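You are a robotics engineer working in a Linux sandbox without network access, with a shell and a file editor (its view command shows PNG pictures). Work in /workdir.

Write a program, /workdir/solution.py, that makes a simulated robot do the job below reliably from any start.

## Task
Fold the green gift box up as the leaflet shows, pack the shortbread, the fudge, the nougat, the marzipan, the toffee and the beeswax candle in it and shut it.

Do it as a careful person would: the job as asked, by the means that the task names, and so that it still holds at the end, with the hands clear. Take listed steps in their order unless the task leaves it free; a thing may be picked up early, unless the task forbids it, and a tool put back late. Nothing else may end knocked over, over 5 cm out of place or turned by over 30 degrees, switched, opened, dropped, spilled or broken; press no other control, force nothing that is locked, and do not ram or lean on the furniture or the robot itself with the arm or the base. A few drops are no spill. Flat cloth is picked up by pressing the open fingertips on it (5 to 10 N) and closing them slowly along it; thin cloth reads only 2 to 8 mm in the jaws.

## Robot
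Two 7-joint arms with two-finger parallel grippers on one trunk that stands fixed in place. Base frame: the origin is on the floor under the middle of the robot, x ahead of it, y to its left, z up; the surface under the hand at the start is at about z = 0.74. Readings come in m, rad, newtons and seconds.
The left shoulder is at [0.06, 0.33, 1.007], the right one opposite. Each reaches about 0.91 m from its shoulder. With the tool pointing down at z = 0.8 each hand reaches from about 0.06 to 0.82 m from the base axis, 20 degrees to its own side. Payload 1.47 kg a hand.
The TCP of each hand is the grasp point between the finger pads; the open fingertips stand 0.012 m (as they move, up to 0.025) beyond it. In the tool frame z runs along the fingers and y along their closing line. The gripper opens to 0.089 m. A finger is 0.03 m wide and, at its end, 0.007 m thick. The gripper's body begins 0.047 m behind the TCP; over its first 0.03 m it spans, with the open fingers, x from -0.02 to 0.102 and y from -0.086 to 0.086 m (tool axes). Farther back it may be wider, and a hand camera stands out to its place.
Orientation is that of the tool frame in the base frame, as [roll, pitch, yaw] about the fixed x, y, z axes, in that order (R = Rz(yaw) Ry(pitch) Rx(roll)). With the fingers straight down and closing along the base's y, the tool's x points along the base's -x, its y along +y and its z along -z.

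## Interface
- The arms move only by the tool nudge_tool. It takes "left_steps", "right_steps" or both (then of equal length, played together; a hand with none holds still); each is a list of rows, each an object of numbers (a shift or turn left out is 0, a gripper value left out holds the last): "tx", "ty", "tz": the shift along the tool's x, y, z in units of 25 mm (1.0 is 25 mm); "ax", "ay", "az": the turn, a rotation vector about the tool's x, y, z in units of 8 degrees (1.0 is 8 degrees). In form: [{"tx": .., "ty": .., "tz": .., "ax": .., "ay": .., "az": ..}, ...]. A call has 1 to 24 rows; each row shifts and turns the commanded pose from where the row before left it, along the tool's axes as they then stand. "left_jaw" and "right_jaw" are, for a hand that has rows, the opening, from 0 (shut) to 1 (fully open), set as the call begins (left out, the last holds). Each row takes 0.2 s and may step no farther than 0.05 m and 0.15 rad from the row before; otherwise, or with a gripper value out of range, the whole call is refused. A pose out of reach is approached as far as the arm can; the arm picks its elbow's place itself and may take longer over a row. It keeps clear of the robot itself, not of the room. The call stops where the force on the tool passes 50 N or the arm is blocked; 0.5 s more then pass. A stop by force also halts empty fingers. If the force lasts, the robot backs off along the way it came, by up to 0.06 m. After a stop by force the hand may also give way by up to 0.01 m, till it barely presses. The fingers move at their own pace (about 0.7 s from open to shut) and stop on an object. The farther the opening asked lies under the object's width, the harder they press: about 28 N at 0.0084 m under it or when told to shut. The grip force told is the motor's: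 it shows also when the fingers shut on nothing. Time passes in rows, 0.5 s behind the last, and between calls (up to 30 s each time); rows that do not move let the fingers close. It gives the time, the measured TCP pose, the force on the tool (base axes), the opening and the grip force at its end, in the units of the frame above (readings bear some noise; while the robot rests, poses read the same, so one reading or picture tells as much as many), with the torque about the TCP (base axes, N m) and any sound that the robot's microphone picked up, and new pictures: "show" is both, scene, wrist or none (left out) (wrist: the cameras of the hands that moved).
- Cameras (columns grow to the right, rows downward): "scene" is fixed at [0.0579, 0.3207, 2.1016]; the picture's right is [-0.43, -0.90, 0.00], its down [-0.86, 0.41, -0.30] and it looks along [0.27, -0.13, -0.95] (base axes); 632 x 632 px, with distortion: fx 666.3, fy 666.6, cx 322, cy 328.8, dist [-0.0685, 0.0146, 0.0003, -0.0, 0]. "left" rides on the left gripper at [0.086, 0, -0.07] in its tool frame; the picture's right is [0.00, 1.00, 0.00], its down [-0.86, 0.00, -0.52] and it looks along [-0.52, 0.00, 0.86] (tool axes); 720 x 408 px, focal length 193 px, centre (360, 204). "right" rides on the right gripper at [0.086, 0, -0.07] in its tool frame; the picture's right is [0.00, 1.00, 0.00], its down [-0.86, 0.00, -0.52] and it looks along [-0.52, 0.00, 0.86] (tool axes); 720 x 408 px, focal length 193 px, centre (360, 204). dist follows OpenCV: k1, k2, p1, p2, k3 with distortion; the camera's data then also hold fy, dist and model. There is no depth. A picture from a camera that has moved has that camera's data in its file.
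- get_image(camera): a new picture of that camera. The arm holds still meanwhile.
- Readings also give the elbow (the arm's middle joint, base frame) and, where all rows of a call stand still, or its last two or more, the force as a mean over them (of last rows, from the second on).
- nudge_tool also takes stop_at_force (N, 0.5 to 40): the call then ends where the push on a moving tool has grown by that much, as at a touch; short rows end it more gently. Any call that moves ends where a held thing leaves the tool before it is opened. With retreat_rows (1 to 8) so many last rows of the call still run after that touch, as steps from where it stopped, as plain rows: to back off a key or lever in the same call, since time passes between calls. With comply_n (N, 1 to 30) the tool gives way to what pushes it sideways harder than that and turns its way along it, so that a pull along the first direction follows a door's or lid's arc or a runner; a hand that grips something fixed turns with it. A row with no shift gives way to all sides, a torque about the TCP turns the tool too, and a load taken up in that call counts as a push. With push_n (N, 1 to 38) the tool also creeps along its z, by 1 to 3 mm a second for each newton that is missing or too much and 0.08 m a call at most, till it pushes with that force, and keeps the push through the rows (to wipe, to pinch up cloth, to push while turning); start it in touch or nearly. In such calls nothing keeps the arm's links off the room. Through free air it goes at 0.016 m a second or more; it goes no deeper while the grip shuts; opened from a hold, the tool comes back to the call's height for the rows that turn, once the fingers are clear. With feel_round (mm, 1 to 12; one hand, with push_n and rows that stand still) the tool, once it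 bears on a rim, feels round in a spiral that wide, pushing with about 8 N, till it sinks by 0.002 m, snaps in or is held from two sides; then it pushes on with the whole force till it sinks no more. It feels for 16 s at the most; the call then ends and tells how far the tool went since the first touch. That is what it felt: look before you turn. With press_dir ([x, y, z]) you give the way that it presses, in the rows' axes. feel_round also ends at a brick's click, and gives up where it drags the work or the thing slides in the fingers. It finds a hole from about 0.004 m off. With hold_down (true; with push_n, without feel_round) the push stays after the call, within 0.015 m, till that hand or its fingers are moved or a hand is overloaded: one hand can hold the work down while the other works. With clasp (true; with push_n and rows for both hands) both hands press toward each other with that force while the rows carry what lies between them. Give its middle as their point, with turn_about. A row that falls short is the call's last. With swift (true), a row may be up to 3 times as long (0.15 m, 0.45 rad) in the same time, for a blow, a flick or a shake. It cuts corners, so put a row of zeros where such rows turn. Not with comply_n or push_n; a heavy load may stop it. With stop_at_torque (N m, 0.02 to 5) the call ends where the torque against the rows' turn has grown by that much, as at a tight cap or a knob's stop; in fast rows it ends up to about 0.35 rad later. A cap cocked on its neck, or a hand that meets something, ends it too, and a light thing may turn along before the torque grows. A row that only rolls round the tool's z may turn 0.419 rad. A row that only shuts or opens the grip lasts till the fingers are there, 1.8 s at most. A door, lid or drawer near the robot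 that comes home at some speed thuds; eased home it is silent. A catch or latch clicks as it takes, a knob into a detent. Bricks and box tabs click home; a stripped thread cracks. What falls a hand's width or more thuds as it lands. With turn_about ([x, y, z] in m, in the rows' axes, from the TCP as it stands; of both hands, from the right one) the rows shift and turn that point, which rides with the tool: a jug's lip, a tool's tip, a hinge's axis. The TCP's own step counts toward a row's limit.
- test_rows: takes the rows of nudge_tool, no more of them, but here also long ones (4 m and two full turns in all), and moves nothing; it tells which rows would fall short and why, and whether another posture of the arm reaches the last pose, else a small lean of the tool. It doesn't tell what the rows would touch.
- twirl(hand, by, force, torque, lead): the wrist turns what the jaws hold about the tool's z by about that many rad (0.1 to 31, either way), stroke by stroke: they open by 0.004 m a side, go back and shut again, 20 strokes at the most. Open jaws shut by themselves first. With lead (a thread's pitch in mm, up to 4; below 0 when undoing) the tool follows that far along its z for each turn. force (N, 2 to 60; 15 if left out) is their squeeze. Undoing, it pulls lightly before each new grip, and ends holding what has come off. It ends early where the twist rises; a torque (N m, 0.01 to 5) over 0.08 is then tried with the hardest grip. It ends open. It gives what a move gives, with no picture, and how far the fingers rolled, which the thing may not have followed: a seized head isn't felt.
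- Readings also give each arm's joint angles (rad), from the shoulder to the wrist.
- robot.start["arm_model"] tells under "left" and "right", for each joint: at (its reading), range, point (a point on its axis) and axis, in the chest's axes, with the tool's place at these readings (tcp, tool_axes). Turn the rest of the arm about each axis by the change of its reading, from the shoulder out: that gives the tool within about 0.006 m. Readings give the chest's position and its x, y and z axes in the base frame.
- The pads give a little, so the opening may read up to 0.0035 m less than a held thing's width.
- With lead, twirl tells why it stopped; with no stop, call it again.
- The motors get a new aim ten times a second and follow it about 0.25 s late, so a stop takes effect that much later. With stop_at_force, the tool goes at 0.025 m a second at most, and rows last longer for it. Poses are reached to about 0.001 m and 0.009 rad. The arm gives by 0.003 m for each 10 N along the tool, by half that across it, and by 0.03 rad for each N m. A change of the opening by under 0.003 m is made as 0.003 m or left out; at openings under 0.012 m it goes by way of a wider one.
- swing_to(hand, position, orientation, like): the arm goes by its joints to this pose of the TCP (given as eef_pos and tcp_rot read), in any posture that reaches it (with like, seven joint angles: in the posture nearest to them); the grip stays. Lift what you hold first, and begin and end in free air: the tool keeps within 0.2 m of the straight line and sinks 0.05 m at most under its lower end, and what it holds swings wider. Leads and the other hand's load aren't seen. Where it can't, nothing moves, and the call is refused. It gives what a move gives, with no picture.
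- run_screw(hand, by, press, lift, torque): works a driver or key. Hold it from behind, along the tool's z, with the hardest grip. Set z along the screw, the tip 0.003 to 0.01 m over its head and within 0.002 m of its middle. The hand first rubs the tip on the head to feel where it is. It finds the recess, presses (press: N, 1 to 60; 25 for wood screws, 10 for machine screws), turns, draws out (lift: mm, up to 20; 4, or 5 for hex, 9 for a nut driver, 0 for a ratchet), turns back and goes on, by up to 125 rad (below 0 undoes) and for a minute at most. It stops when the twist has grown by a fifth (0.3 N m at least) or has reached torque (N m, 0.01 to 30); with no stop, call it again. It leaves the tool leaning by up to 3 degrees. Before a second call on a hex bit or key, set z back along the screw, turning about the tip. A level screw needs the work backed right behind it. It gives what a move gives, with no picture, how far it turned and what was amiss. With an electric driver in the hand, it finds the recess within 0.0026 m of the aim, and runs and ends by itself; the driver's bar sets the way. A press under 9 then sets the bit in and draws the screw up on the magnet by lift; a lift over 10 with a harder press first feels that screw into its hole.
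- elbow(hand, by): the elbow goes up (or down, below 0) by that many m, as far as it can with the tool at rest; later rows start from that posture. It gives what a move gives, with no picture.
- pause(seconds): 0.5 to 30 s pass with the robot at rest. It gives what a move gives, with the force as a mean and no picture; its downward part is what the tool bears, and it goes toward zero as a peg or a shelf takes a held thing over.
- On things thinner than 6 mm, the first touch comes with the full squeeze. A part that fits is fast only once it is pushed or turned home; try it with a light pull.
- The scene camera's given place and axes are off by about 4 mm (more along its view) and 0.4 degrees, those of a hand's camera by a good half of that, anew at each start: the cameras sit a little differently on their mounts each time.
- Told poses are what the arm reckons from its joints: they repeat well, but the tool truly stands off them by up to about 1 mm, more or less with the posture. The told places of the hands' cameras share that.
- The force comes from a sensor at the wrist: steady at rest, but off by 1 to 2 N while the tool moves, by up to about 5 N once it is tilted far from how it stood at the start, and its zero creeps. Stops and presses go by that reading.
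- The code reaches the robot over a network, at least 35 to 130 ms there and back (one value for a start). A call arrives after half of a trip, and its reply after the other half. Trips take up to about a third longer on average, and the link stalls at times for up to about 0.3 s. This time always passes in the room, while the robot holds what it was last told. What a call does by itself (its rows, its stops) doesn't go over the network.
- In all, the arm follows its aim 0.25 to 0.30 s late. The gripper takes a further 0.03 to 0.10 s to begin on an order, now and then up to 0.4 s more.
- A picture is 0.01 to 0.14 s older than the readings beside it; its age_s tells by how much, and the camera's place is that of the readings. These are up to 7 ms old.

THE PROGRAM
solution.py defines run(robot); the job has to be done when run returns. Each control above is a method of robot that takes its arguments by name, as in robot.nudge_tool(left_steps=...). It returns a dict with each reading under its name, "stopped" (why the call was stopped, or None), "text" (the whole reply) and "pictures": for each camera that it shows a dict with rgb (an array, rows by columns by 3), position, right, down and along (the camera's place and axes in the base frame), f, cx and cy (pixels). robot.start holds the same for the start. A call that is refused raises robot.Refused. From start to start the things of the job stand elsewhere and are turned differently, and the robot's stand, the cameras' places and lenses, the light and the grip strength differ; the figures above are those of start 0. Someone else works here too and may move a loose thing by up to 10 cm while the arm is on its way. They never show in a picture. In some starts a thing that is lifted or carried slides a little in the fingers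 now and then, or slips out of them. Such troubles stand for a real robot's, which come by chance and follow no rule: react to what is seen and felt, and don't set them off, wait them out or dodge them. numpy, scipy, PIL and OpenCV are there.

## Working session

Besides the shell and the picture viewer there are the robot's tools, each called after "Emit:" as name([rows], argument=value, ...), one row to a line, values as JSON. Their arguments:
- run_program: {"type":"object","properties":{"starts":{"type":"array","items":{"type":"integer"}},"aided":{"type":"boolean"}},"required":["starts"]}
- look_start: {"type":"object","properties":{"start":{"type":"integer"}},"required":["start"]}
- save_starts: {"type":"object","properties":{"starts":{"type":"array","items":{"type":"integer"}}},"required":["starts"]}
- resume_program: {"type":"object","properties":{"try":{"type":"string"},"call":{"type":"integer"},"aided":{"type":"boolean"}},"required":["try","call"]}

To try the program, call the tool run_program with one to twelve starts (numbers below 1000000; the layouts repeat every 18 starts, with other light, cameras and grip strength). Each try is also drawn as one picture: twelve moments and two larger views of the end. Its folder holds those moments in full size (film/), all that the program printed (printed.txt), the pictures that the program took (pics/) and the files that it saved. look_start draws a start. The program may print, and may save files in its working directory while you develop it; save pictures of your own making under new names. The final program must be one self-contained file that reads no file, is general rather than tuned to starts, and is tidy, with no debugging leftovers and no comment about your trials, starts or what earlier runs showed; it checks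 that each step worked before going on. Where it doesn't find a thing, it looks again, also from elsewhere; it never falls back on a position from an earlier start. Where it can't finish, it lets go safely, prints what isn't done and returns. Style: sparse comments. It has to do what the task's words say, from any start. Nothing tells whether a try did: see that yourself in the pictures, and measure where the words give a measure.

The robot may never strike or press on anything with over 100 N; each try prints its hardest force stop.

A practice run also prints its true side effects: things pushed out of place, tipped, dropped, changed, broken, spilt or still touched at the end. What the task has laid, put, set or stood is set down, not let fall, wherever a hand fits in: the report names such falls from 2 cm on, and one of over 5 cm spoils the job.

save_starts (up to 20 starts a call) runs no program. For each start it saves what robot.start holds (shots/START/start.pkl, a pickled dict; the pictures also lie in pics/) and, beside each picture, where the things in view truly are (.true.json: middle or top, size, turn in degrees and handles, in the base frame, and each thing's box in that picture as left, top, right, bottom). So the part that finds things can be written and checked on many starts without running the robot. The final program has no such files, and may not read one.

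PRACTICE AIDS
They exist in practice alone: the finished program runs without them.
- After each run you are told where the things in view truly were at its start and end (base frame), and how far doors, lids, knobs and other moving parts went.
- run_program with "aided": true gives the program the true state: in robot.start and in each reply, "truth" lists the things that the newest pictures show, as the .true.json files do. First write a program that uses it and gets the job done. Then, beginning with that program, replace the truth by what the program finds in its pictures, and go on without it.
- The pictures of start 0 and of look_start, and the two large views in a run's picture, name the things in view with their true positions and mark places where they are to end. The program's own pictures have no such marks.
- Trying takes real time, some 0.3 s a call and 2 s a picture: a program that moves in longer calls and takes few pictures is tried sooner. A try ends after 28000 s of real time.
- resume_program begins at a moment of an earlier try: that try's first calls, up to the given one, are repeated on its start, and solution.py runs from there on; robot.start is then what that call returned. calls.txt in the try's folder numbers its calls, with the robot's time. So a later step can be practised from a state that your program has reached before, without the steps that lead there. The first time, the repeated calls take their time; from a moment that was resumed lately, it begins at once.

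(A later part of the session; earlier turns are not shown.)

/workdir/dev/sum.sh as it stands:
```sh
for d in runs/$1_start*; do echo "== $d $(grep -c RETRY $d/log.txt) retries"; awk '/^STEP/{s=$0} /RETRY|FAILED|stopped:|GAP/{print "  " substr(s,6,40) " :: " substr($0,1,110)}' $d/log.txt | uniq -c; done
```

```bash
cd /workdir; ls; wc -l src/*; sh dev/sum.sh 070 | tail -60
```

```text
__pycache__
b.sh
dev
fin.sh
hist.pkl
log.txt
pics
runs
shots
solution.py
src
start0
  161 src/a_kin.py
  347 src/b_eyes.py
  269 src/c_rig.py
  333 src/d_bench.py
  555 src/e_job.py
  101 src/z_dev.py
 1766 total
== runs/070_start212 1 retries
      1   packing the nougat ('nougat',) :: RETRY None
== runs/070_start213 1 retries
      1   folding the far side ('far side',) :: RETRY None
== runs/070_start214 12 retries
      1   locking the front wall () ::    stopped: stopped in row 3 (right hand): the held thing left the tool; the commanded pose is now the measure
      1   locking the front wall () ::    stopped: stopped in row 2 (right hand): the held thing left the tool; the commanded pose is now the measure
      4   folding the near wing ('near wing',) :: RETRY None
      8   packing the beeswax candle ('beeswax can :: RETRY None
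      1   packing the beeswax candle ('beeswax can :: FAILED repeating it does not help
== runs/070_start215 0 retries
      1   locking the front wall () ::    stopped: stopped in row 5 (left hand): the force on the tool passed its limit at 50 N (the readings are fro
== runs/070_start216 0 retries
      1   creasing the inner wall ('inner wall',) ::    stopped: stopped in row 5 (left hand): the force on the tool passed its limit at 50 N (the readings are fro
== runs/070_start217 0 retries
== runs/070_start218 1 retries
      1   folding the near wing ('near wing',) :: RETRY None
== runs/070_start219 2 retries
      1   locking the front wall () ::    stopped: stopped in row 8 (left hand): the force on the tool passed its limit at 50 N (the readings are fro
      1   locking the front wall () ::    stopped: stopped in row 3 (left hand): the force on the tool passed its limit at 58 N (the readings are fro
      1   packing the shortbread ('shortbread',) :: RETRY None
      1   packing the shortbread ('shortbread',) ::    stopped: stopped in row 9 (right hand): the force on the tool changed by as much as was asked; the commande
      1   packing the fudge ('fudge',) ::    stopped: stopped in row 9 (right hand): the force on the tool changed by as much as was asked; the commande
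      1   packing the marzipan ('marzipan',) ::    stopped: stopped in row 4 (right hand): the held thing left the tool; the commanded pose is now the measure
      1   packing the marzipan ('marzipan',) :: RETRY None
      1   shutting the lid () ::    stopped: stopped in row 5 (left hand): the held thing left the tool; the commanded pose is now the measured
== runs/070_start220 0 retries
      1   packing the shortbread ('shortbread',) ::    stopped: stopped in row 9 (right hand): the force on the tool changed by as much as was asked; the commande
== runs/070_start221 0 retries
      2   locking the front wall () ::    stopped: stopped in row 4 (right hand): the held thing left the tool; the commanded pose is now the measure
      1   packing the nougat ('nougat',) ::    stopped: stopped in row 8 (right hand): the force on the tool changed by as much as was asked; the commande
      1   shutting the lid () ::    stopped: stopped in row 5 (left hand): the held thing left the tool; the commanded pose is now the measured
== runs/070_start222 0 retries
      1   packing the marzipan ('marzipan',) ::    stopped: stopped in row 9 (right hand): the force on the tool changed by as much as was asked; the commande
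== runs/070_start223 0 retries
      1   folding the far side ('far side',) ::    stopped: stopped in row 4 (right hand): the force on the tool passed its limit at 50 N (the readings are fr
      1   packing the toffee ('toffee',) ::    stopped: stopped in row 9 (right hand): the force on the tool changed by as much as was asked; the commande
```

```bash
cd /workdir; grep -n -i "candle" runs/070_start214/log.txt | head -50; ls runs/070_start214; cat runs/070_start214/printed.txt | tail -20
```

```text
6:#5 spot1 candle 0.71 local [ -14.6 -212.9    0. ] 170.0 SIDE
282:#433 spot2 candle 0.60 local [  13.2 -119.1    0. ] 0
300:#455 spot2 candle 0.61 local [   8.3 -109.5    0. ] 0
315:#477 spot2 candle 0.59 local [  15.7 -108.3    0. ] 0
330:#498 spot2 candle 0.66 local [  11.6 -107.8    0. ] 0
343:#518 spot2 candle 0.76 local [   8.4 -120.5    0. ] 0.0 SIDE
352:STEP packing the beeswax candle ('beeswax candle',)
355:#537 spot2 candle 0.72 local [   7.3 -119.5    0. ] 0.0 SIDE
357:#539 spot1 candle 0.71 local [  11.3 -118.9    0. ] 0
361:#543 spot2 candle 0.73 local [   7.3 -119.5    0. ] 0.0 SIDE
363:#545 spot1 candle 0.73 local [  11.3 -118.9    0. ] 0
367:#549 spot2 candle 0.73 local [   7.3 -119.5    0. ] 0.0 SIDE
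369:#551 spot1 candle 0.68 local [  11.3 -118.9    0. ] 0
373:#555 spot2 candle 0.73 local [   7.3 -119.5    0. ] 0.0 SIDE
375:#557 spot1 candle 0.72 local [  11.3 -118.9    0. ] 0
380:#562 spot2 candle 0.72 local [   7.3 -119.5    0. ] 0.0 SIDE
382:#564 spot1 candle 0.72 local [  11.3 -118.9    0. ] 0
386:#568 spot2 candle 0.73 local [   7.3 -119.5    0. ] 0.0 SIDE
388:#570 spot1 candle 0.71 local [  11.3 -118.9    0. ] 0
392:#574 spot2 candle 0.73 local [   7.3 -119.5    0. ] 0.0 SIDE
394:#576 spot1 candle 0.70 local [  11.3 -118.9    0. ] 0
398:#580 spot2 candle 0.73 local [   7.3 -119.5    0. ] 0.0 SIDE
400:#582 spot1 candle 0.70 local [  11.3 -118.9    0. ] 0
calls.txt
film
film.png
hist.pkl
log.txt
pics
printed.txt
solution.py
Not done: packing the beeswax candle and all that follows (repeating it does not help).
```

```bash
cd /workdir; sed -n 1,12p runs/070_start214/log.txt; sed -n 275,405p runs/070_start214/log.txt | cut -c1-220
```

```text
#5 spot1 shortbread 0.72 local [ -90.8 -234.3    0. ] 80.0
#5 spot1 fudge 0.71 local [  36.2 -361.3    0. ] 134.0
#5 spot1 nougat 0.65 local [-151.8 -360.8    0. ] 108.0
#5 spot1 marzipan 0.75 local [ -62.9 -380.5    0. ] 4.0
#5 spot1 toffee 0.69 local [  59.3 -226.5    0. ] 0
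#5 spot1 candle 0.71 local [ -14.6 -212.9    0. ] 170.0 SIDE
arrange left score 1.00 cost 0.00 0 moves 1 135.0
arrange right score 1.00 cost 0.04 0 moves 1 -105.0
arrange left score 1.00 cost 0.00 0 moves 1 55.0
arrange right score 1.00 cost 0.00 0 moves 1 -55.0
#13 see survey t=29.3 agree=[785.  25.] d=[0. 0. 0.] 
STEP feeling for the card ('left',)
arrange right score 1.00 cost 0.00 0 moves 1 -171.0
arrange right score 1.00 cost 0.00 0 moves 1 -171.0
#433 spot2 shortbread 0.85 local [ -72.4 -138.     0. ] 80.0
#433 spot2 fudge 0.67 local [  39.4 -275.9    0. ] 132.0
#433 spot2 nougat 0.75 local [-144.8 -257.8    0. ] 106.0
#433 spot2 marzipan 0.69 local [ -59.3 -286.3    0. ] 4.0
#433 spot2 toffee 0.79 local [  76.7 -145.2    0. ] 0
#433 spot2 candle 0.60 local [  13.2 -119.1    0. ] 0
arrange right score 1.00 cost 0.74 0 moves 1 -106.0
#436 spot1 shortbread 0.85 local [ -73.4 -137.9    0. ] 80.0
#438 spot1 shortbread 0.88 local [ -73.4 -137.9    0. ] 80.0
#440 grip 0.036 0.0361 18.1 t=744.0 r p=[ -73.3 -138.2    2.1] F=[ 0.   0.2 -0.6]  
arrange right score 1.00 cost 0.00 0 moves 1 -90.0
#444 see () t=747.3 agree=[136.  22.] d=[ 0.2  0.4 -0. ] base=0 fw=90 wt=88 iw=92 bw=40 tuck=36 ns=90 nfe=90 nbe=89 nwg=96 fs=90 ffe=90 fbe=87 fwg=99
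#446 set 0.0361 18.9 t=752.7 r p=[-51.1  28.1   5.2] F=[ 0.1 -0.8  2.6]  
#449 spot1 shortbread 0.83 local [-51.9  29.    3. ] 96.0
STEP packing the fudge ('fudge',)
straighten right [ 1.09  0.65 -0.31  1.5   0.22  1.03  2.19]
arrange right score 1.00 cost 0.04 0 moves 1 -141.0
straighten right [ 0.53  0.2  -0.32  1.92  0.07  1.04  2.54]
arrange right score 1.00 cost 0.22 0 moves 1 -141.0
#455 spot2 fudge 0.79 local [  37.6 -275.6    0. ] 134.0
#455 spot2 nougat 0.87 local [-147.4 -256.6    0. ] 108.0
#455 spot2 marzipan 0.82 local [ -61.  -285.1    0. ] 4.0
#455 spot2 toffee 0.77 local [  75.  -143.9    0. ] 0
#455 spot2 candle 0.61 local [   8.3 -109.5    0. ] 0
arrange right score 1.00 cost 1.10 0 moves 1 128.0
#458 spot1 fudge 0.80 local [  37.5 -276.6    0. ] 134.0
#460 spot1 fudge 0.81 local [  37.5 -276.6    0. ] 134.0
#462 grip 0.03 0.0291 16.6 t=782.9 r p=[  38.  -276.6    5.3] F=[-0.  -0.2  0.3]  
arrange right score 1.00 cost 0.00 0 moves 1 90.0
#466 see () t=787.2 agree=[128.  16.] d=[ 0.4 -2.3 -0.1] base=-0 fw=90 wt=88 iw=92 bw=39 tuck=37 ns=90 nfe=90 nbe=89 nwg=96 fs=90 ffe=90 fbe=87 fwg=99
#468 set 0.0291 15.1 t=793.4 r p=[ 2.8 33.4  9.2] F=[0.5 0.3 2. ]  
#471 spot1 fudge 0.81 local [ 2.9 31.9  3. ] 98.0
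STEP packing the nougat ('nougat',)
arrange right score 1.00 cost 0.04 0 moves 1 -141.0
arrange right score 1.00 cost 0.00 0 moves 1 -171.0
#477 spot2 nougat 0.75 local [-144.6 -254.2    0. ] 108.0
#477 spot2 marzipan 0.62 local [ -58.1 -282.4    0. ] 4.0
#477 spot2 toffee 0.75 local [  76.6 -140.9    0. ] 0
#477 spot2 candle 0.59 local [  15.7 -108.3    0. ] 0
arrange right score 1.00 cost 0.40 0 moves 1 -78.0
#480 spot1 nougat 0.83 local [-145.6 -254.1    0. ] 108.0
#482 spot1 nougat 0.85 local [-145.6 -254.1    0. ] 108.0
#484 grip 0.026 0.0252 17.1 t=833.5 r p=[-145.6 -253.2    2.9] F=[-0.8 -0.2  3.2]  
arrange right score 1.00 cost 0.00 0 moves 1 -90.0
#488 see () t=837.5 agree=[133.  30.] d=[-0.4  1.2  0. ] base=0 fw=90 wt=88 iw=92 bw=40 tuck=37 ns=90 nfe=90 nbe=89 nwg=97 fs=90 ffe=90 fbe=87 fwg=101
#490 set 0.0252 17.3 t=842.8 r p=[52.5 27.3  6.3] F=[0.8 0.7 1.8]  
#493 spot1 nougat 0.85 local [51.9 26.   3. ] 96.0
STEP packing the marzipan ('marzipan',)
arrange right score 1.00 cost 0.04 0 moves 1 -141.0
straighten right [ 0.6  -0.13 -0.35  2.29 -0.05  0.98  2.64]
arrange right score 1.00 cost 0.04 0 moves 1 -141.0
#498 spot2 marzipan 0.80 local [ -59.5 -284.3    0. ] 4.0
#498 spot2 toffee 0.74 local [  76.3 -142.9    0. ] 0
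#498 spot2 candle 0.66 local [  11.6 -107.8    0. ] 0
arrange right score 1.00 cost 0.60 0 moves 1 -2.0
#500 spot1 marzipan 0.77 local [ -59.6 -285.3    0. ] 4.0
#502 spot1 marzipan 0.59 local [ -60.6 -285.2    0. ] 4.0
#504 grip 0.028 0.028 18.8 t=869.0 r p=[ -60.6 -284.7    3.5] F=[0. 0. 0.]  
arrange right score 1.00 cost 0.00 0 moves 1 -90.0
#508 see () t=874.8 agree=[133.  38.] d=[ 0.2 -0.1 -0.1] base=0 fw=90 wt=88 iw=92 bw=40 tuck=36 ns=90 nfe=90 nbe=89 nwg=97 fs=90 ffe=90 fbe=87 fwg=101
#510 set 0.028 18.7 t=880.7 r p=[  3.1 -29.7   6.9] F=[ 0.2 -0.2  1.8]  
#513 spot1 marzipan 0.77 local [  1.5 -24.8   3. ] 96.0
STEP packing the toffee ('toffee',)
arrange right score 1.00 cost 0.00 0 moves 1 -171.0
arrange right score 1.00 cost 0.18 0 moves 1 -171.0
#518 spot2 toffee 0.79 local [  76.2 -144.8    0. ] 0
#518 spot2 candle 0.76 local [   8.4 -120.5    0. ] 0.0 SIDE
arrange right score 1.00 cost 1.03 0 moves 1 174.0
#520 spot1 toffee 0.84 local [  76.2 -144.8    0. ] 0
#522 spot1 toffee 0.78 local [  76.2 -144.8    0. ] 0
#524 grip 0.043 0.0428 18.6 t=906.0 r p=[  75.7 -145.1    4.6] F=[ 0.1 -0.3  0.1]  
arrange right score 1.00 cost 0.00 0 moves 1 90.0
#528 see () t=911.0 agree=[121.  14.] d=[ 0.7 -0.8  0.1] base=-0 fw=90 wt=88 iw=92 bw=39 tuck=37 ns=90 nfe=90 nbe=89 nwg=96 fs=90 ffe=90 fbe=87 fwg=101
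#530 set 0.0428 18.3 t=916.1 r p=[-50.5 -32.2   8.3] F=[-0.4  0.   1.6]  
#533 spot1 toffee 0.49 local [-52.6 -41.8   3. ] 0
STEP packing the beeswax candle ('beeswax candle',)
arrange right score 1.00 cost 0.00 0 moves 1 -171.0
arrange right score 1.00 cost 0.00 0 moves 1 -171.0
#537 spot2 candle 0.72 local [   7.3 -119.5    0. ] 0.0 SIDE
arrange right score 1.00 cost 0.77 0 moves 1 174.0
#539 spot1 candle 0.71 local [  11.3 -118.9    0. ] 0
RETRY None
arrange right score 1.00 cost 0.00 0 moves 1 -171.0
arrange right score 1.00 cost 0.00 0 moves 1 -171.0
#543 spot2 candle 0.73 local [   7.3 -119.5    0. ] 0.0 SIDE
arrange right score 1.00 cost 0.73 0 moves 1 174.0
#545 spot1 candle 0.73 local [  11.3 -118.9    0. ] 0
RETRY None
arrange right score 1.00 cost 0.00 0 moves 1 -171.0
arrange right score 1.00 cost 0.00 0 moves 1 -171.0
#549 spot2 candle 0.73 local [   7.3 -119.5    0. ] 0.0 SIDE
arrange right score 1.00 cost 0.75 0 moves 1 174.0
#551 spot1 candle 0.68 local [  11.3 -118.9    0. ] 0
RETRY None
arrange right score 1.00 cost 0.00 0 moves 1 -171.0
arrange right score 1.00 cost 0.00 0 moves 1 -171.0
#555 spot2 candle 0.73 local [   7.3 -119.5    0. ] 0.0 SIDE
arrange right score 1.00 cost 0.71 0 moves 1 174.0
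#557 spot1 candle 0.72 local [  11.3 -118.9    0. ] 0
RETRY None
arrange right score 1.00 cost 0.00 0 moves 1 -171.0
arrange right score 1.00 cost 0.00 0 moves 1 -171.0
resync [-0.9 -0.6 -1.8] [ 0.001  0.    -0.   ]
#562 spot2 candle 0.72 local [   7.3 -119.5    0. ] 0.0 SIDE
arrange right score 1.00 cost 0.71 0 moves 1 174.0
#564 spot1 candle 0.72 local [  11.3 -118.9    0. ] 0
RETRY None
arrange right score 1.00 cost 0.00 0 moves 1 -171.0
arrange right score 1.00 cost 0.00 0 moves 1 -171.0
#568 spot2 candle 0.73 local [   7.3 -119.5    0. ] 0.0 SIDE
arrange right score 1.00 cost 0.71 0 moves 1 174.0
#570 spot1 candle 0.71 local [  11.3 -118.9    0. ] 0
RETRY None
arrange right score 1.00 cost 0.00 0 moves 1 -171.0
arrange right score 1.00 cost 0.00 0 moves 1 -171.0
#574 spot2 candle 0.73 local [   7.3 -119.5    0. ] 0.0 SIDE
arrange right score 1.00 cost 0.75 0 moves 1 174.0
#576 spot1 candle 0.70 local [  11.3 -118.9    0. ] 0
RETRY None
arrange right score 1.00 cost 0.00 0 moves 1 -171.0
arrange right score 1.00 cost 0.00 0 moves 1 -171.0
#580 spot2 candle 0.73 local [   7.3 -119.5    0. ] 0.0 SIDE
arrange right score 1.00 cost 0.73 0 moves 1 174.0
#582 spot1 candle 0.70 local [  11.3 -118.9    0. ] 0
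RETRY None
FAILED repeating it does not help
```

```bash
cd /workdir; cat src/b_eyes.py
```

```text
TABLE = 0.74
STAND = 0.27
CARD = 0.003
HALF_U, HALF_V = 0.0965, 0.0768
LOCKED = {'front wall': 89.5, 'wall top': 88, 'inner wall': 91.5, 'front ear': 89.5, 'side': 89.5}
THINGS = {'shortbread': (0.058, 0.036, 0.02), 'fudge': (0.056, 0.03, 0.02), 'nougat': (0.058, 0.026, 0.02),
          'marzipan': (0.052, 0.028, 0.019), 'toffee': (0.043, 0.043, 0.019), 'beeswax candle': (0.038, 0.038, 0.021)}
# The least brightness, then rows of saturation, lowest hue and highest hue.
COLOURS = {'shortbread': (0.3, (0, -90, 270), (0.07, -90, 270), (0.12, 25, 90), (0.4, 36, 52)),
           'fudge': (0.15, (0.15, 5, 24), (1, 0, 9)),
           'nougat': (0.15, (0.15, 175, 230), (0.9, 175, 230)),
           'marzipan': (0.15, (0.12, -35, 18), (0.3, -28, 11), (0.45, -22, 3), (0.7, -12, 2)),
           'toffee': (0.05, (0.25, 18, 27.5), (0.7, 15, 26), (1, 8, 25)),
           'beeswax candle': (0.15, (0.4, 42, 70), (0.75, 35, 60), (1, 26, 52))}


def radial(out, deg):
    return az(out) * np.cos(D(deg)) + UP * np.sin(D(deg))


class Thing(namedtuple('Thing', 'score middle yaw size')):
    """A sighting: how sure it is (up to 1), the middle of the foot, the yaw, and the size as the thing lies."""

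    @property
    def round(self):
        return self.size[0] == self.size[1]

    def beside(self, P):
        """How far points lie outside the footprint."""
        q = np.abs((P - self.middle) @ rot(UP, self.yaw))[..., :2]
        return np.linalg.norm(q, axis=-1) - self.size[0] / 2 if self.round else (q - V(*self.size[:2]) / 2).max(-1)

    def outline(self):
        half = V(*self.size) / 2
        ring = np.clip([az(a) * (half[0] if self.round else 0.04) for a in range(0, 360, 10)], -half, half)
        return self.middle + ring @ rot(UP, self.yaw).T + self.size[2] * UP

    def near(self, other, gap):
        turn = 0 if self.round else (self.yaw - other.yaw + 90) % 180 - 90
        return self.size == other.size and np.linalg.norm(self.middle - other.middle) < gap and abs(turn) < 12


def blank():
    """The flat blank's panels in the box's frame: name -> (parent, outline); the first edge is the crease."""
    band = lambda u, v0, v1, u1=None: [(-u, v0), (u, v0), (u1 or u, v1), (-(u1 or u), v1)]
    panels = {'base': (None, band(HALF_U, HALF_V, -HALF_V)),
              'front wall': ('base', band(HALF_U, -HALF_V, -0.1247)),
              'wall top': ('front wall', band(0.0935, -0.1247, -0.1316)),
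              'inner wall': ('wall top', band(0.0935, -0.1316, -0.1785, 0.092)),
              'back wall': (None, band(HALF_U, HALF_V, 0.125)),
              'lid': ('back wall', band(0.0925, 0.125, 0.269)),
              'tuck': ('lid', band(0.088, 0.269, 0.31, 0.076))}
    for s, end in ((-1, 'near'), (1, 'far')):
        for name, parent, outline in (
                ('side', 'base', [(HALF_U, -0.0733), (HALF_U, 0.0733), (0.1455, 0.0733), (0.1455, -0.0733)]),
                ('front ear', end + ' side', [(0.0985, -0.0733), (0.1435, -0.0733), (0.1435, -0.1135), (0.1335, -0.1335), (0.0985, -0.1335)]),
                ('back ear', end + ' side', [(0.0985, 0.0733), (0.1435, 0.0733), (0.1435, 0.11), (0.1335, 0.13), (0.0985, 0.13)]),
                ('wing', 'lid', [(0.0925, 0.131), (0.0925, 0.262), (0.1325, 0.248), (0.1325, 0.176), (0.1205, 0.156), (0.1055, 0.139)])):
            panels[f'{end} {name}'] = parent, [(s * u, v) for u, v in outline]
    return panels


class Box:
    """The box as hinged panels. Its state is x, y, yaw and the angle of each crease (degrees)."""

    def __init__(self):
        panels = blank()
        self.names = list(panels)
        self.parent = [self.names.index(p) if p else -1 for p, _ in panels.values()]
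        self.faces = np.tile(V([0, 0, 1, -CARD], [0, 0, -1, 0]), (len(panels), 4, 1))
        self.crease, rim = [], []
        for k, (_, outline) in enumerate(panels.values()):
            C = np.c_[outline, np.full(len(outline), CARD / 2)]
            for e, (a, b) in enumerate(zip(C, np.roll(C, -1, 0))):
                out = unit(np.cross(b - a, UP))
                out *= np.sign(out @ (a - C.mean(0)))
                self.faces[k, e] = *out, -out @ a
                if e == 0:
                    self.crease.append((a, np.cross(UP, out)))
                n = round(np.linalg.norm(b - a) / 0.007)
                rim += [(k, e, a + (b - a) * (i + 0.5) / n + z * UP, out) for i in range(n) for z in (-CARD / 2, CARD / 2)]
        self.panel, side, self.rim, self.out = (np.array(x) for x in zip(*rim))
        joined = (self.faces @ np.c_[self.rim + 0.001 * self.out, np.ones(len(side))].T < 1e-9).all(1).any(0)
        votes = np.zeros(self.faces.shape[:2])
        np.add.at(votes, (self.panel, side), joined - 0.5)
        self.green = votes >= 0
        self.state, self.locked = np.zeros(3 + len(panels)), False

    def slot(self, name):
        return 3 + self.names.index(name)

    def __getitem__(self, name):
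        return self.state[self.slot(name)]

    def __setitem__(self, name, angle):
        self.state[self.slot(name)] = angle

    def hangs_on(self, name):
        """For each point of the outline, whether it moves with that crease."""
        moves = []
        for own, parent in zip(self.names, self.parent):
            moves.append(own == name or (parent >= 0 and moves[parent]))
        return np.array(moves)[self.panel[1::2]]

    def spread(self, state, angle):
        """How far a state may be off: by angle for the creases that have been folded and that the lock does not hold."""
        held = tuple(LOCKED) if self.locked and state[self.slot('front wall')] > 80 else ()
        return np.r_[0.02, 0.02, 5, [angle * (self[name] != 0 and not name.endswith(held)) for name in self.names]]

    def frames(self, state):
        F = {-1: (rot(UP, state[2]), V(state[0], state[1], TABLE))}
        for k, (point, axis) in enumerate(self.crease):
            (M, t), turn = F[self.parent[k]], rotvec(axis * D(state[3 + k]))
            F[k] = M @ turn, t + M @ (point - turn @ point)
        return tuple(np.array(x)[1:] for x in zip(*F.values()))

    def place(self, frames, panel, P):
        return np.einsum('nij,nj->ni', frames[0][panel], P) + frames[1][panel]

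    def outline(self):
        return self.place(self.frames(self.state), self.panel[1::2], self.rim[1::2])

    def cast(self, frames, view, pixel):
        """Whether these pixels show green card, and the depth at which they meet the box."""
        M, t = frames
        normals = self.faces[..., :3] @ M.transpose(0, 2, 1)
        above = np.einsum('kej,kj->ke', normals, view.position - t) + self.faces[..., 3]
        slope = np.float32(normals) @ np.float32(view.rays(pixel).T) + 1e-12
        far = np.float32(-above[..., None]) / slope
        entry = np.where(slope < 0, far, 0)
        depth = entry.max(1)
        depth[(depth <= 0) | (depth > np.where(slope > 0, far, 9).min(1))] = 9
        k, i = depth.argmin(0), np.arange(len(pixel))
        return self.green[k, entry[k, :, i].argmax(1)] & (depth[k, i] < 9), depth[k, i]

    def edges(self, state, view):
        """The rim points that should show as an edge from green to brown: panel, place, pixel, normal, depth."""
        frames = self.frames(state)
        pixel, depth = view.project(self.place(frames, self.panel, self.rim))
        along = view.project(self.place(frames, self.panel, self.rim + 0.001 * np.cross(self.out, UP)))[0] - pixel
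        normal = along[:, ::-1] * (1, -1) / (np.linalg.norm(along, axis=1)[:, None] + 1e-9)
        i = np.flatnonzero(view.sees(pixel, depth))
        (a, near), (b, far) = (self.cast(frames, view, pixel[i] + s * normal[i]) for s in (-0.1, 0.1))
        normal[i[b]] *= -1
        i = i[(a != b) & (np.abs(np.minimum(near, far) - depth[i]) < 0.003)]
        i = i[self.cast(frames, view, pixel[i] - 2.2 * normal[i])[0] & ~self.cast(frames, view, pixel[i] + 2 * normal[i])[0]]
        return self.panel[i], self.rim[i], pixel[i], normal[i], depth[i]


class View:
    """A hand camera's picture. Its tint is above 0 on green card and below 0 on wood and cut edges."""

    def __init__(self, hand, picture, mount, gain):
        self.hand, self.picture, self.f = hand, picture, picture['f']
        self.middle = V(picture['cx'], picture['cy']) - 0.5
        self.rgb = cv2.GaussianBlur(np.float32(picture['rgb'] * gain), (0, 0), 0.6)
        red, green = self.rgb[..., 0], self.rgb[..., 1]
        self.tint = (green - red) / (green + red + 20)
        hue, self.saturation, self.value = cv2.split(cv2.cvtColor(self.rgb / 255, cv2.COLOR_RGB2HSV))
        self.hue = (hue + 90) % 360 - 90
        brown = (np.abs(hue - 30) < 12) & (np.abs(self.saturation - 0.54) < 0.2) & (self.value > 0.15)
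        self.cast = np.median(np.append(hue[brown & (self.value > 0.35)], 30)) - 30
        self.wood = brown & (np.abs(hue - self.cast - 32.5) < 6)
        self.ground = self.wood | ((np.abs(hue - self.cast - 125) < 40) & (self.tint > 0.06))
        self.set_mount(mount)

    def likeness(self, name):
        """1 where a thing's colour shows, -1 on the table and the card, about 0 on all else."""
        dark, (s, low, high) = COLOURS[name][0], np.array(COLOURS[name][1:]).T
        hue = self.hue - self.cast * (self.hue > 15)
        own = (hue > np.interp(self.saturation, s, low, 360, 360)) & (hue < np.interp(self.saturation, s, high)) & (self.value > dark)
        glare = (self.value > 0.45) * np.minimum(0.6, 3 * cv2.blur(np.float32(own), (31, 31)))
        return np.float32(np.select([own, self.ground, self.saturation * self.value > 0.2], [1, -1, -0.6], glare))

    def clear(self, P):
        """Whether the table or the card shows through these points."""
        return self.at(cv2.erode(np.float32(self.ground), np.ones((3, 3))), P) > 0.5

    def set_mount(self, mount):
        axes = Rot.from_matrix(np.array([self.picture[k] for k in ('right', 'down', 'along')]).T).as_matrix()
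        self.position, self.axes = self.picture['position'] + axes @ mount[:3], axes @ rotvec(mount[3:])

    def project(self, P):
        d = (P - self.position) @ self.axes
        return self.middle + self.f * d[..., :2] / np.maximum(d[..., 2:], 0.005), d[..., 2]

    def rays(self, pixel):
        return np.c_[(pixel - self.middle) / self.f, np.ones(len(pixel))] @ self.axes.T

    def sees(self, pixel, depth):
        return (depth > 0.02) & (pixel > 3).all(-1) & (pixel < np.array(self.tint.shape[::-1]) - 4).all(-1)

    def sample(self, image, pixel):
        pixel = np.float32(np.clip(pixel, -9, 9999))
        return cv2.remap(image, pixel[..., 0], pixel[..., 1], cv2.INTER_LINEAR)

    def at(self, image, P):
        pixel, depth = self.project(P)
        return self.sample(image, np.where(depth[..., None] > 0.02, pixel, -9))

    def find_edges(self, pixel, normal, reach):
        """How far along each normal the nearest edge from green to brown lies, and whether the place is in plain view."""
        if not len(pixel):
            return np.zeros(0), np.zeros(0, bool)
        s = np.arange(-reach - 3, reach + 4)
        T = self.sample(self.tint, pixel[:, None] + s[:, None] * normal[:, None])
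        a, b = T[:, 2:-3] - 0.04, T[:, 3:-2] - 0.04
        edge = (a > 0) & (b <= 0) & (T[:, :-5] > 0.11) & (np.minimum(np.minimum(T[:, 3:-2], T[:, 4:-1]), T[:, 5:]) < -0.045)
        where = np.where(edge, s[2:-3] + a / np.maximum(a - b, 1e-6), 99)
        plain = T[:, [reach, reach + 6]]
        return where[np.arange(len(T)), np.abs(where).argmin(1)], ((plain > 0.1) | (plain < -0.06)).all(1)


class Eyes:
    def __init__(self, start):
        self.box, self.mount, self.gain = Box(), {}, {}
        for h in (L, R):
            # The gripper's white housing fills the bottom middle of its camera's picture.
            rgb = start['pictures'][h]['rgb']
            rows, columns = rgb.shape[:2]
            white = np.median(rgb[-rows // 11:, columns // 3:-columns // 3], (0, 1)) + 1
            self.mount[h], self.gain[h] = np.zeros(6), np.clip(white[1] / white * (1.01, 1, 0.98), 0.88, 1.12)

    def views(self, reply):
        return [View(h, p, self.mount[h], self.gain[h]) for h, p in reply['pictures'].items() if h in self.mount]

    def agreement(self, state, views):
        """For each panel, how many edge points are seen where the state has them, and how many are missed."""
        count = np.zeros((2, len(self.box.names)))
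        for view in views:
            panel, _, pixel, normal, depth = self.box.edges(state, view)
            off, plain = view.find_edges(pixel, normal, 8)
            near = np.exp(-(off / (1.3 + 0.0012 * view.f / depth)) ** 4)
            count += [np.bincount(panel, w, count.shape[1]) for w in (near, plain * (1 - near))]
        return count

    def score(self, state, views):
        return self.agreement(state, views).sum(1) @ (1, -1)

    def fits(self, state, views, odds=2):
        seen, missed = self.agreement(state, views).sum(1)
        return seen > odds * max(20, missed)

    def track(self, state, views, folded):
        """Fit a state to the views; the folded creases may stand at any angle that card can rest at."""
        state = self.fit(state, views, 4)
        for name in folded:
            trials = np.tile(state, (52, 1))
            trials[1:, self.box.slot(name)] = np.linspace(-45 if 'ear' in name else 0.1, 107, 51)
            best = max(trials, key=lambda s: self.score(s, views) - min(0.4 * np.abs(s - state).sum(), 8))
            if (best != state).any():
                state = self.fit(best, views, 3)
        return state

    def fit(self, start, views, play=0, calibrate=False):
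        """The state near start that best fits the edges seen; with calibrate, the camera mounts are fitted too."""
        box, n = self.box, len(start)
        x = np.r_[start, self.mount[L], self.mount[R]]
        prior = np.r_[start, np.zeros(12)]
        sigma = np.r_[box.spread(start, play), np.tile([0.002] * 3 + [0.004] * 3, 2) * calibrate]
        free = np.flatnonzero(sigma)

        def mounted(x):
            for view in views * calibrate:
                view.set_mount(x[n:n + 6] if view.hand == L else x[n + 6:])
            return box.frames(x)

        def across(x):
            frames = mounted(x)
            return np.concatenate([(v.project(box.place(frames, e[0], e[1]))[0] * e[3]).sum(1) for v, e in zip(views, edges)])

        for reach in (0.012, 0.009, 0.006, 0.004, 0.003, 0.002, 0.002):
            edges = [box.edges(x, view) for view in views]
            off = np.concatenate([v.find_edges(e[2], e[3], 20)[0] for v, e in zip(views, edges)])
            zoom = np.concatenate([v.f / e[4] for v, e in zip(views, edges)])
            weight = np.maximum(0, 1 - (off / (1.5 + reach * zoom)) ** 2) / (0.8 + 0.001 * zoom)
            now = across(x)
            J = np.array([across(x + 0.01 * sigma[i] * np.eye(len(x))[i]) - now for i in free]).T * 100 * weight[:, None]
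            pull = (prior - x)[free] / sigma[free]
            x[free] += sigma[free] * np.linalg.solve(J.T @ J + np.eye(len(free)), J.T @ (weight * off) + pull)
            mounted(x)
        self.mount = {L: x[n:n + 6], R: x[n + 6:]}
        return x[:n]

    def search(self, views, span, turn):
        """The place, within span and turn of the present one, where the box covers the most green and the least wood."""
        box, proofs = self.box, []
        for view in views:
            tint = view.tint[::15, ::15].T
            proof = np.float32(tint > 0.1) - (tint < -0.05)
            proofs.append((view, 15 * np.argwhere(proof), proof[proof != 0]))

        def cover(state):
            frames = box.frames(state)
            return sum(proof @ box.cast(frames, view, pixel)[0] for view, pixel, proof in proofs)

        state, step = box.state, V(0.035, 0.035, 11)
        ticks = [range(-n, n + 1) for n in np.int32(np.round((span, span, turn) / step))]
        for _ in range(8):
            state = max((np.r_[state[:3] + step * k, state[3:]] for k in product(*ticks)), key=cover)
            step, ticks = 0.65 * step, [(0, -1, 1)] * 3
        return state

    def back_line(self, views, things):
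        """Points on the line where the free table ends behind the box."""
        x0, y0 = self.box.state[:2]
        xs, ys = x0 + np.arange(0, 0.4, 0.004), y0 + np.arange(-0.56, 0.26, 0.004)
        P = np.stack(np.meshgrid(xs, ys, TABLE), -1)[:, :, 0]
        free = np.uint8(np.any([v.at(np.float32(v.wood), P) > 0.5 for v in views], 0))
        corners = np.int32((self.box.outline()[:, :2] - (xs[0], ys[0])) / 0.004)
        cv2.fillConvexPoly(free, cv2.convexHull(corners), 1)
        for thing in things.values():
            free[np.linalg.norm(P - thing.middle, axis=-1) < 0.042] = 1
        free[:, :10] = 1
        free = cv2.morphologyEx(cv2.morphologyEx(free, cv2.MORPH_CLOSE, np.ones((7, 3))), cv2.MORPH_OPEN, np.ones((17, 1)))
        labels = cv2.connectedComponents(free, connectivity=4)[1]
        ends = np.where(labels == labels[0, 0], xs, 0).max(1)
        return np.c_[ends, ys][::3]

    def find(self, name, views, near, span):
        """The best sighting of a thing within span of a place; it may lie flat or on its side."""
        (length, width, height), found = THINGS[name], []
        proofs = [(view, view.likeness(name)) for view in views]
        for size in ((length, width, height), (length, height, width)):
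            thing = self.match(size, proofs, near, span, 0.001 if span < 0.06 else 0.003)
            found.append(thing if span < 0.06 else self.match(size, proofs, thing.middle, 0.008, 0.001))
        return found[1] if found[1].score > max(0.7, found[0].score + 0.04) else found[0]

    def match(self, size, proofs, near, span, cell):
        """What has a thing's colour both at its foot and at its top is its footprint."""
        n, m = round(0.042 / cell), round((span + 0.042) / cell)
        ticks = np.arange(-m, m + 1) * cell
        P = near + np.stack(np.meshgrid(ticks, ticks, 0), -1)[:, :, 0]
        top = P + size[2] * UP
        proof = sum(np.minimum(view.at(image, P), view.at(image, top)) for view, image in proofs)
        seen = sum(view.sees(*view.project(top)) for view, _ in proofs)
        lettering = cv2.getStructuringElement(cv2.MORPH_ELLIPSE, (round(0.009 / cell),) * 2)
        proof, found = cv2.morphologyEx(np.float32(proof / np.maximum(seen, 1)), cv2.MORPH_CLOSE, lettering), []
        for yaw in np.arange(0, 180, 2000 * cell) if size[0] > size[1] else [0]:
            out = Thing(0, P[n, n], yaw, size).beside(P[:2 * n + 1, :2 * n + 1])
            inner = np.clip(0.5 - out / cell, 0, 1)
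            ring = np.clip(0.5 - (out - 0.006) / cell, 0, 1) - inner
            _, score, _, (j, i) = cv2.minMaxLoc(cv2.matchTemplate(proof, np.float32(inner / inner.sum() - ring / ring.sum()) / 2, cv2.TM_CCORR))
            found.append(Thing(score, P[i + n, j + n], yaw, size))
        return max(found, key=lambda thing: thing.score)
```

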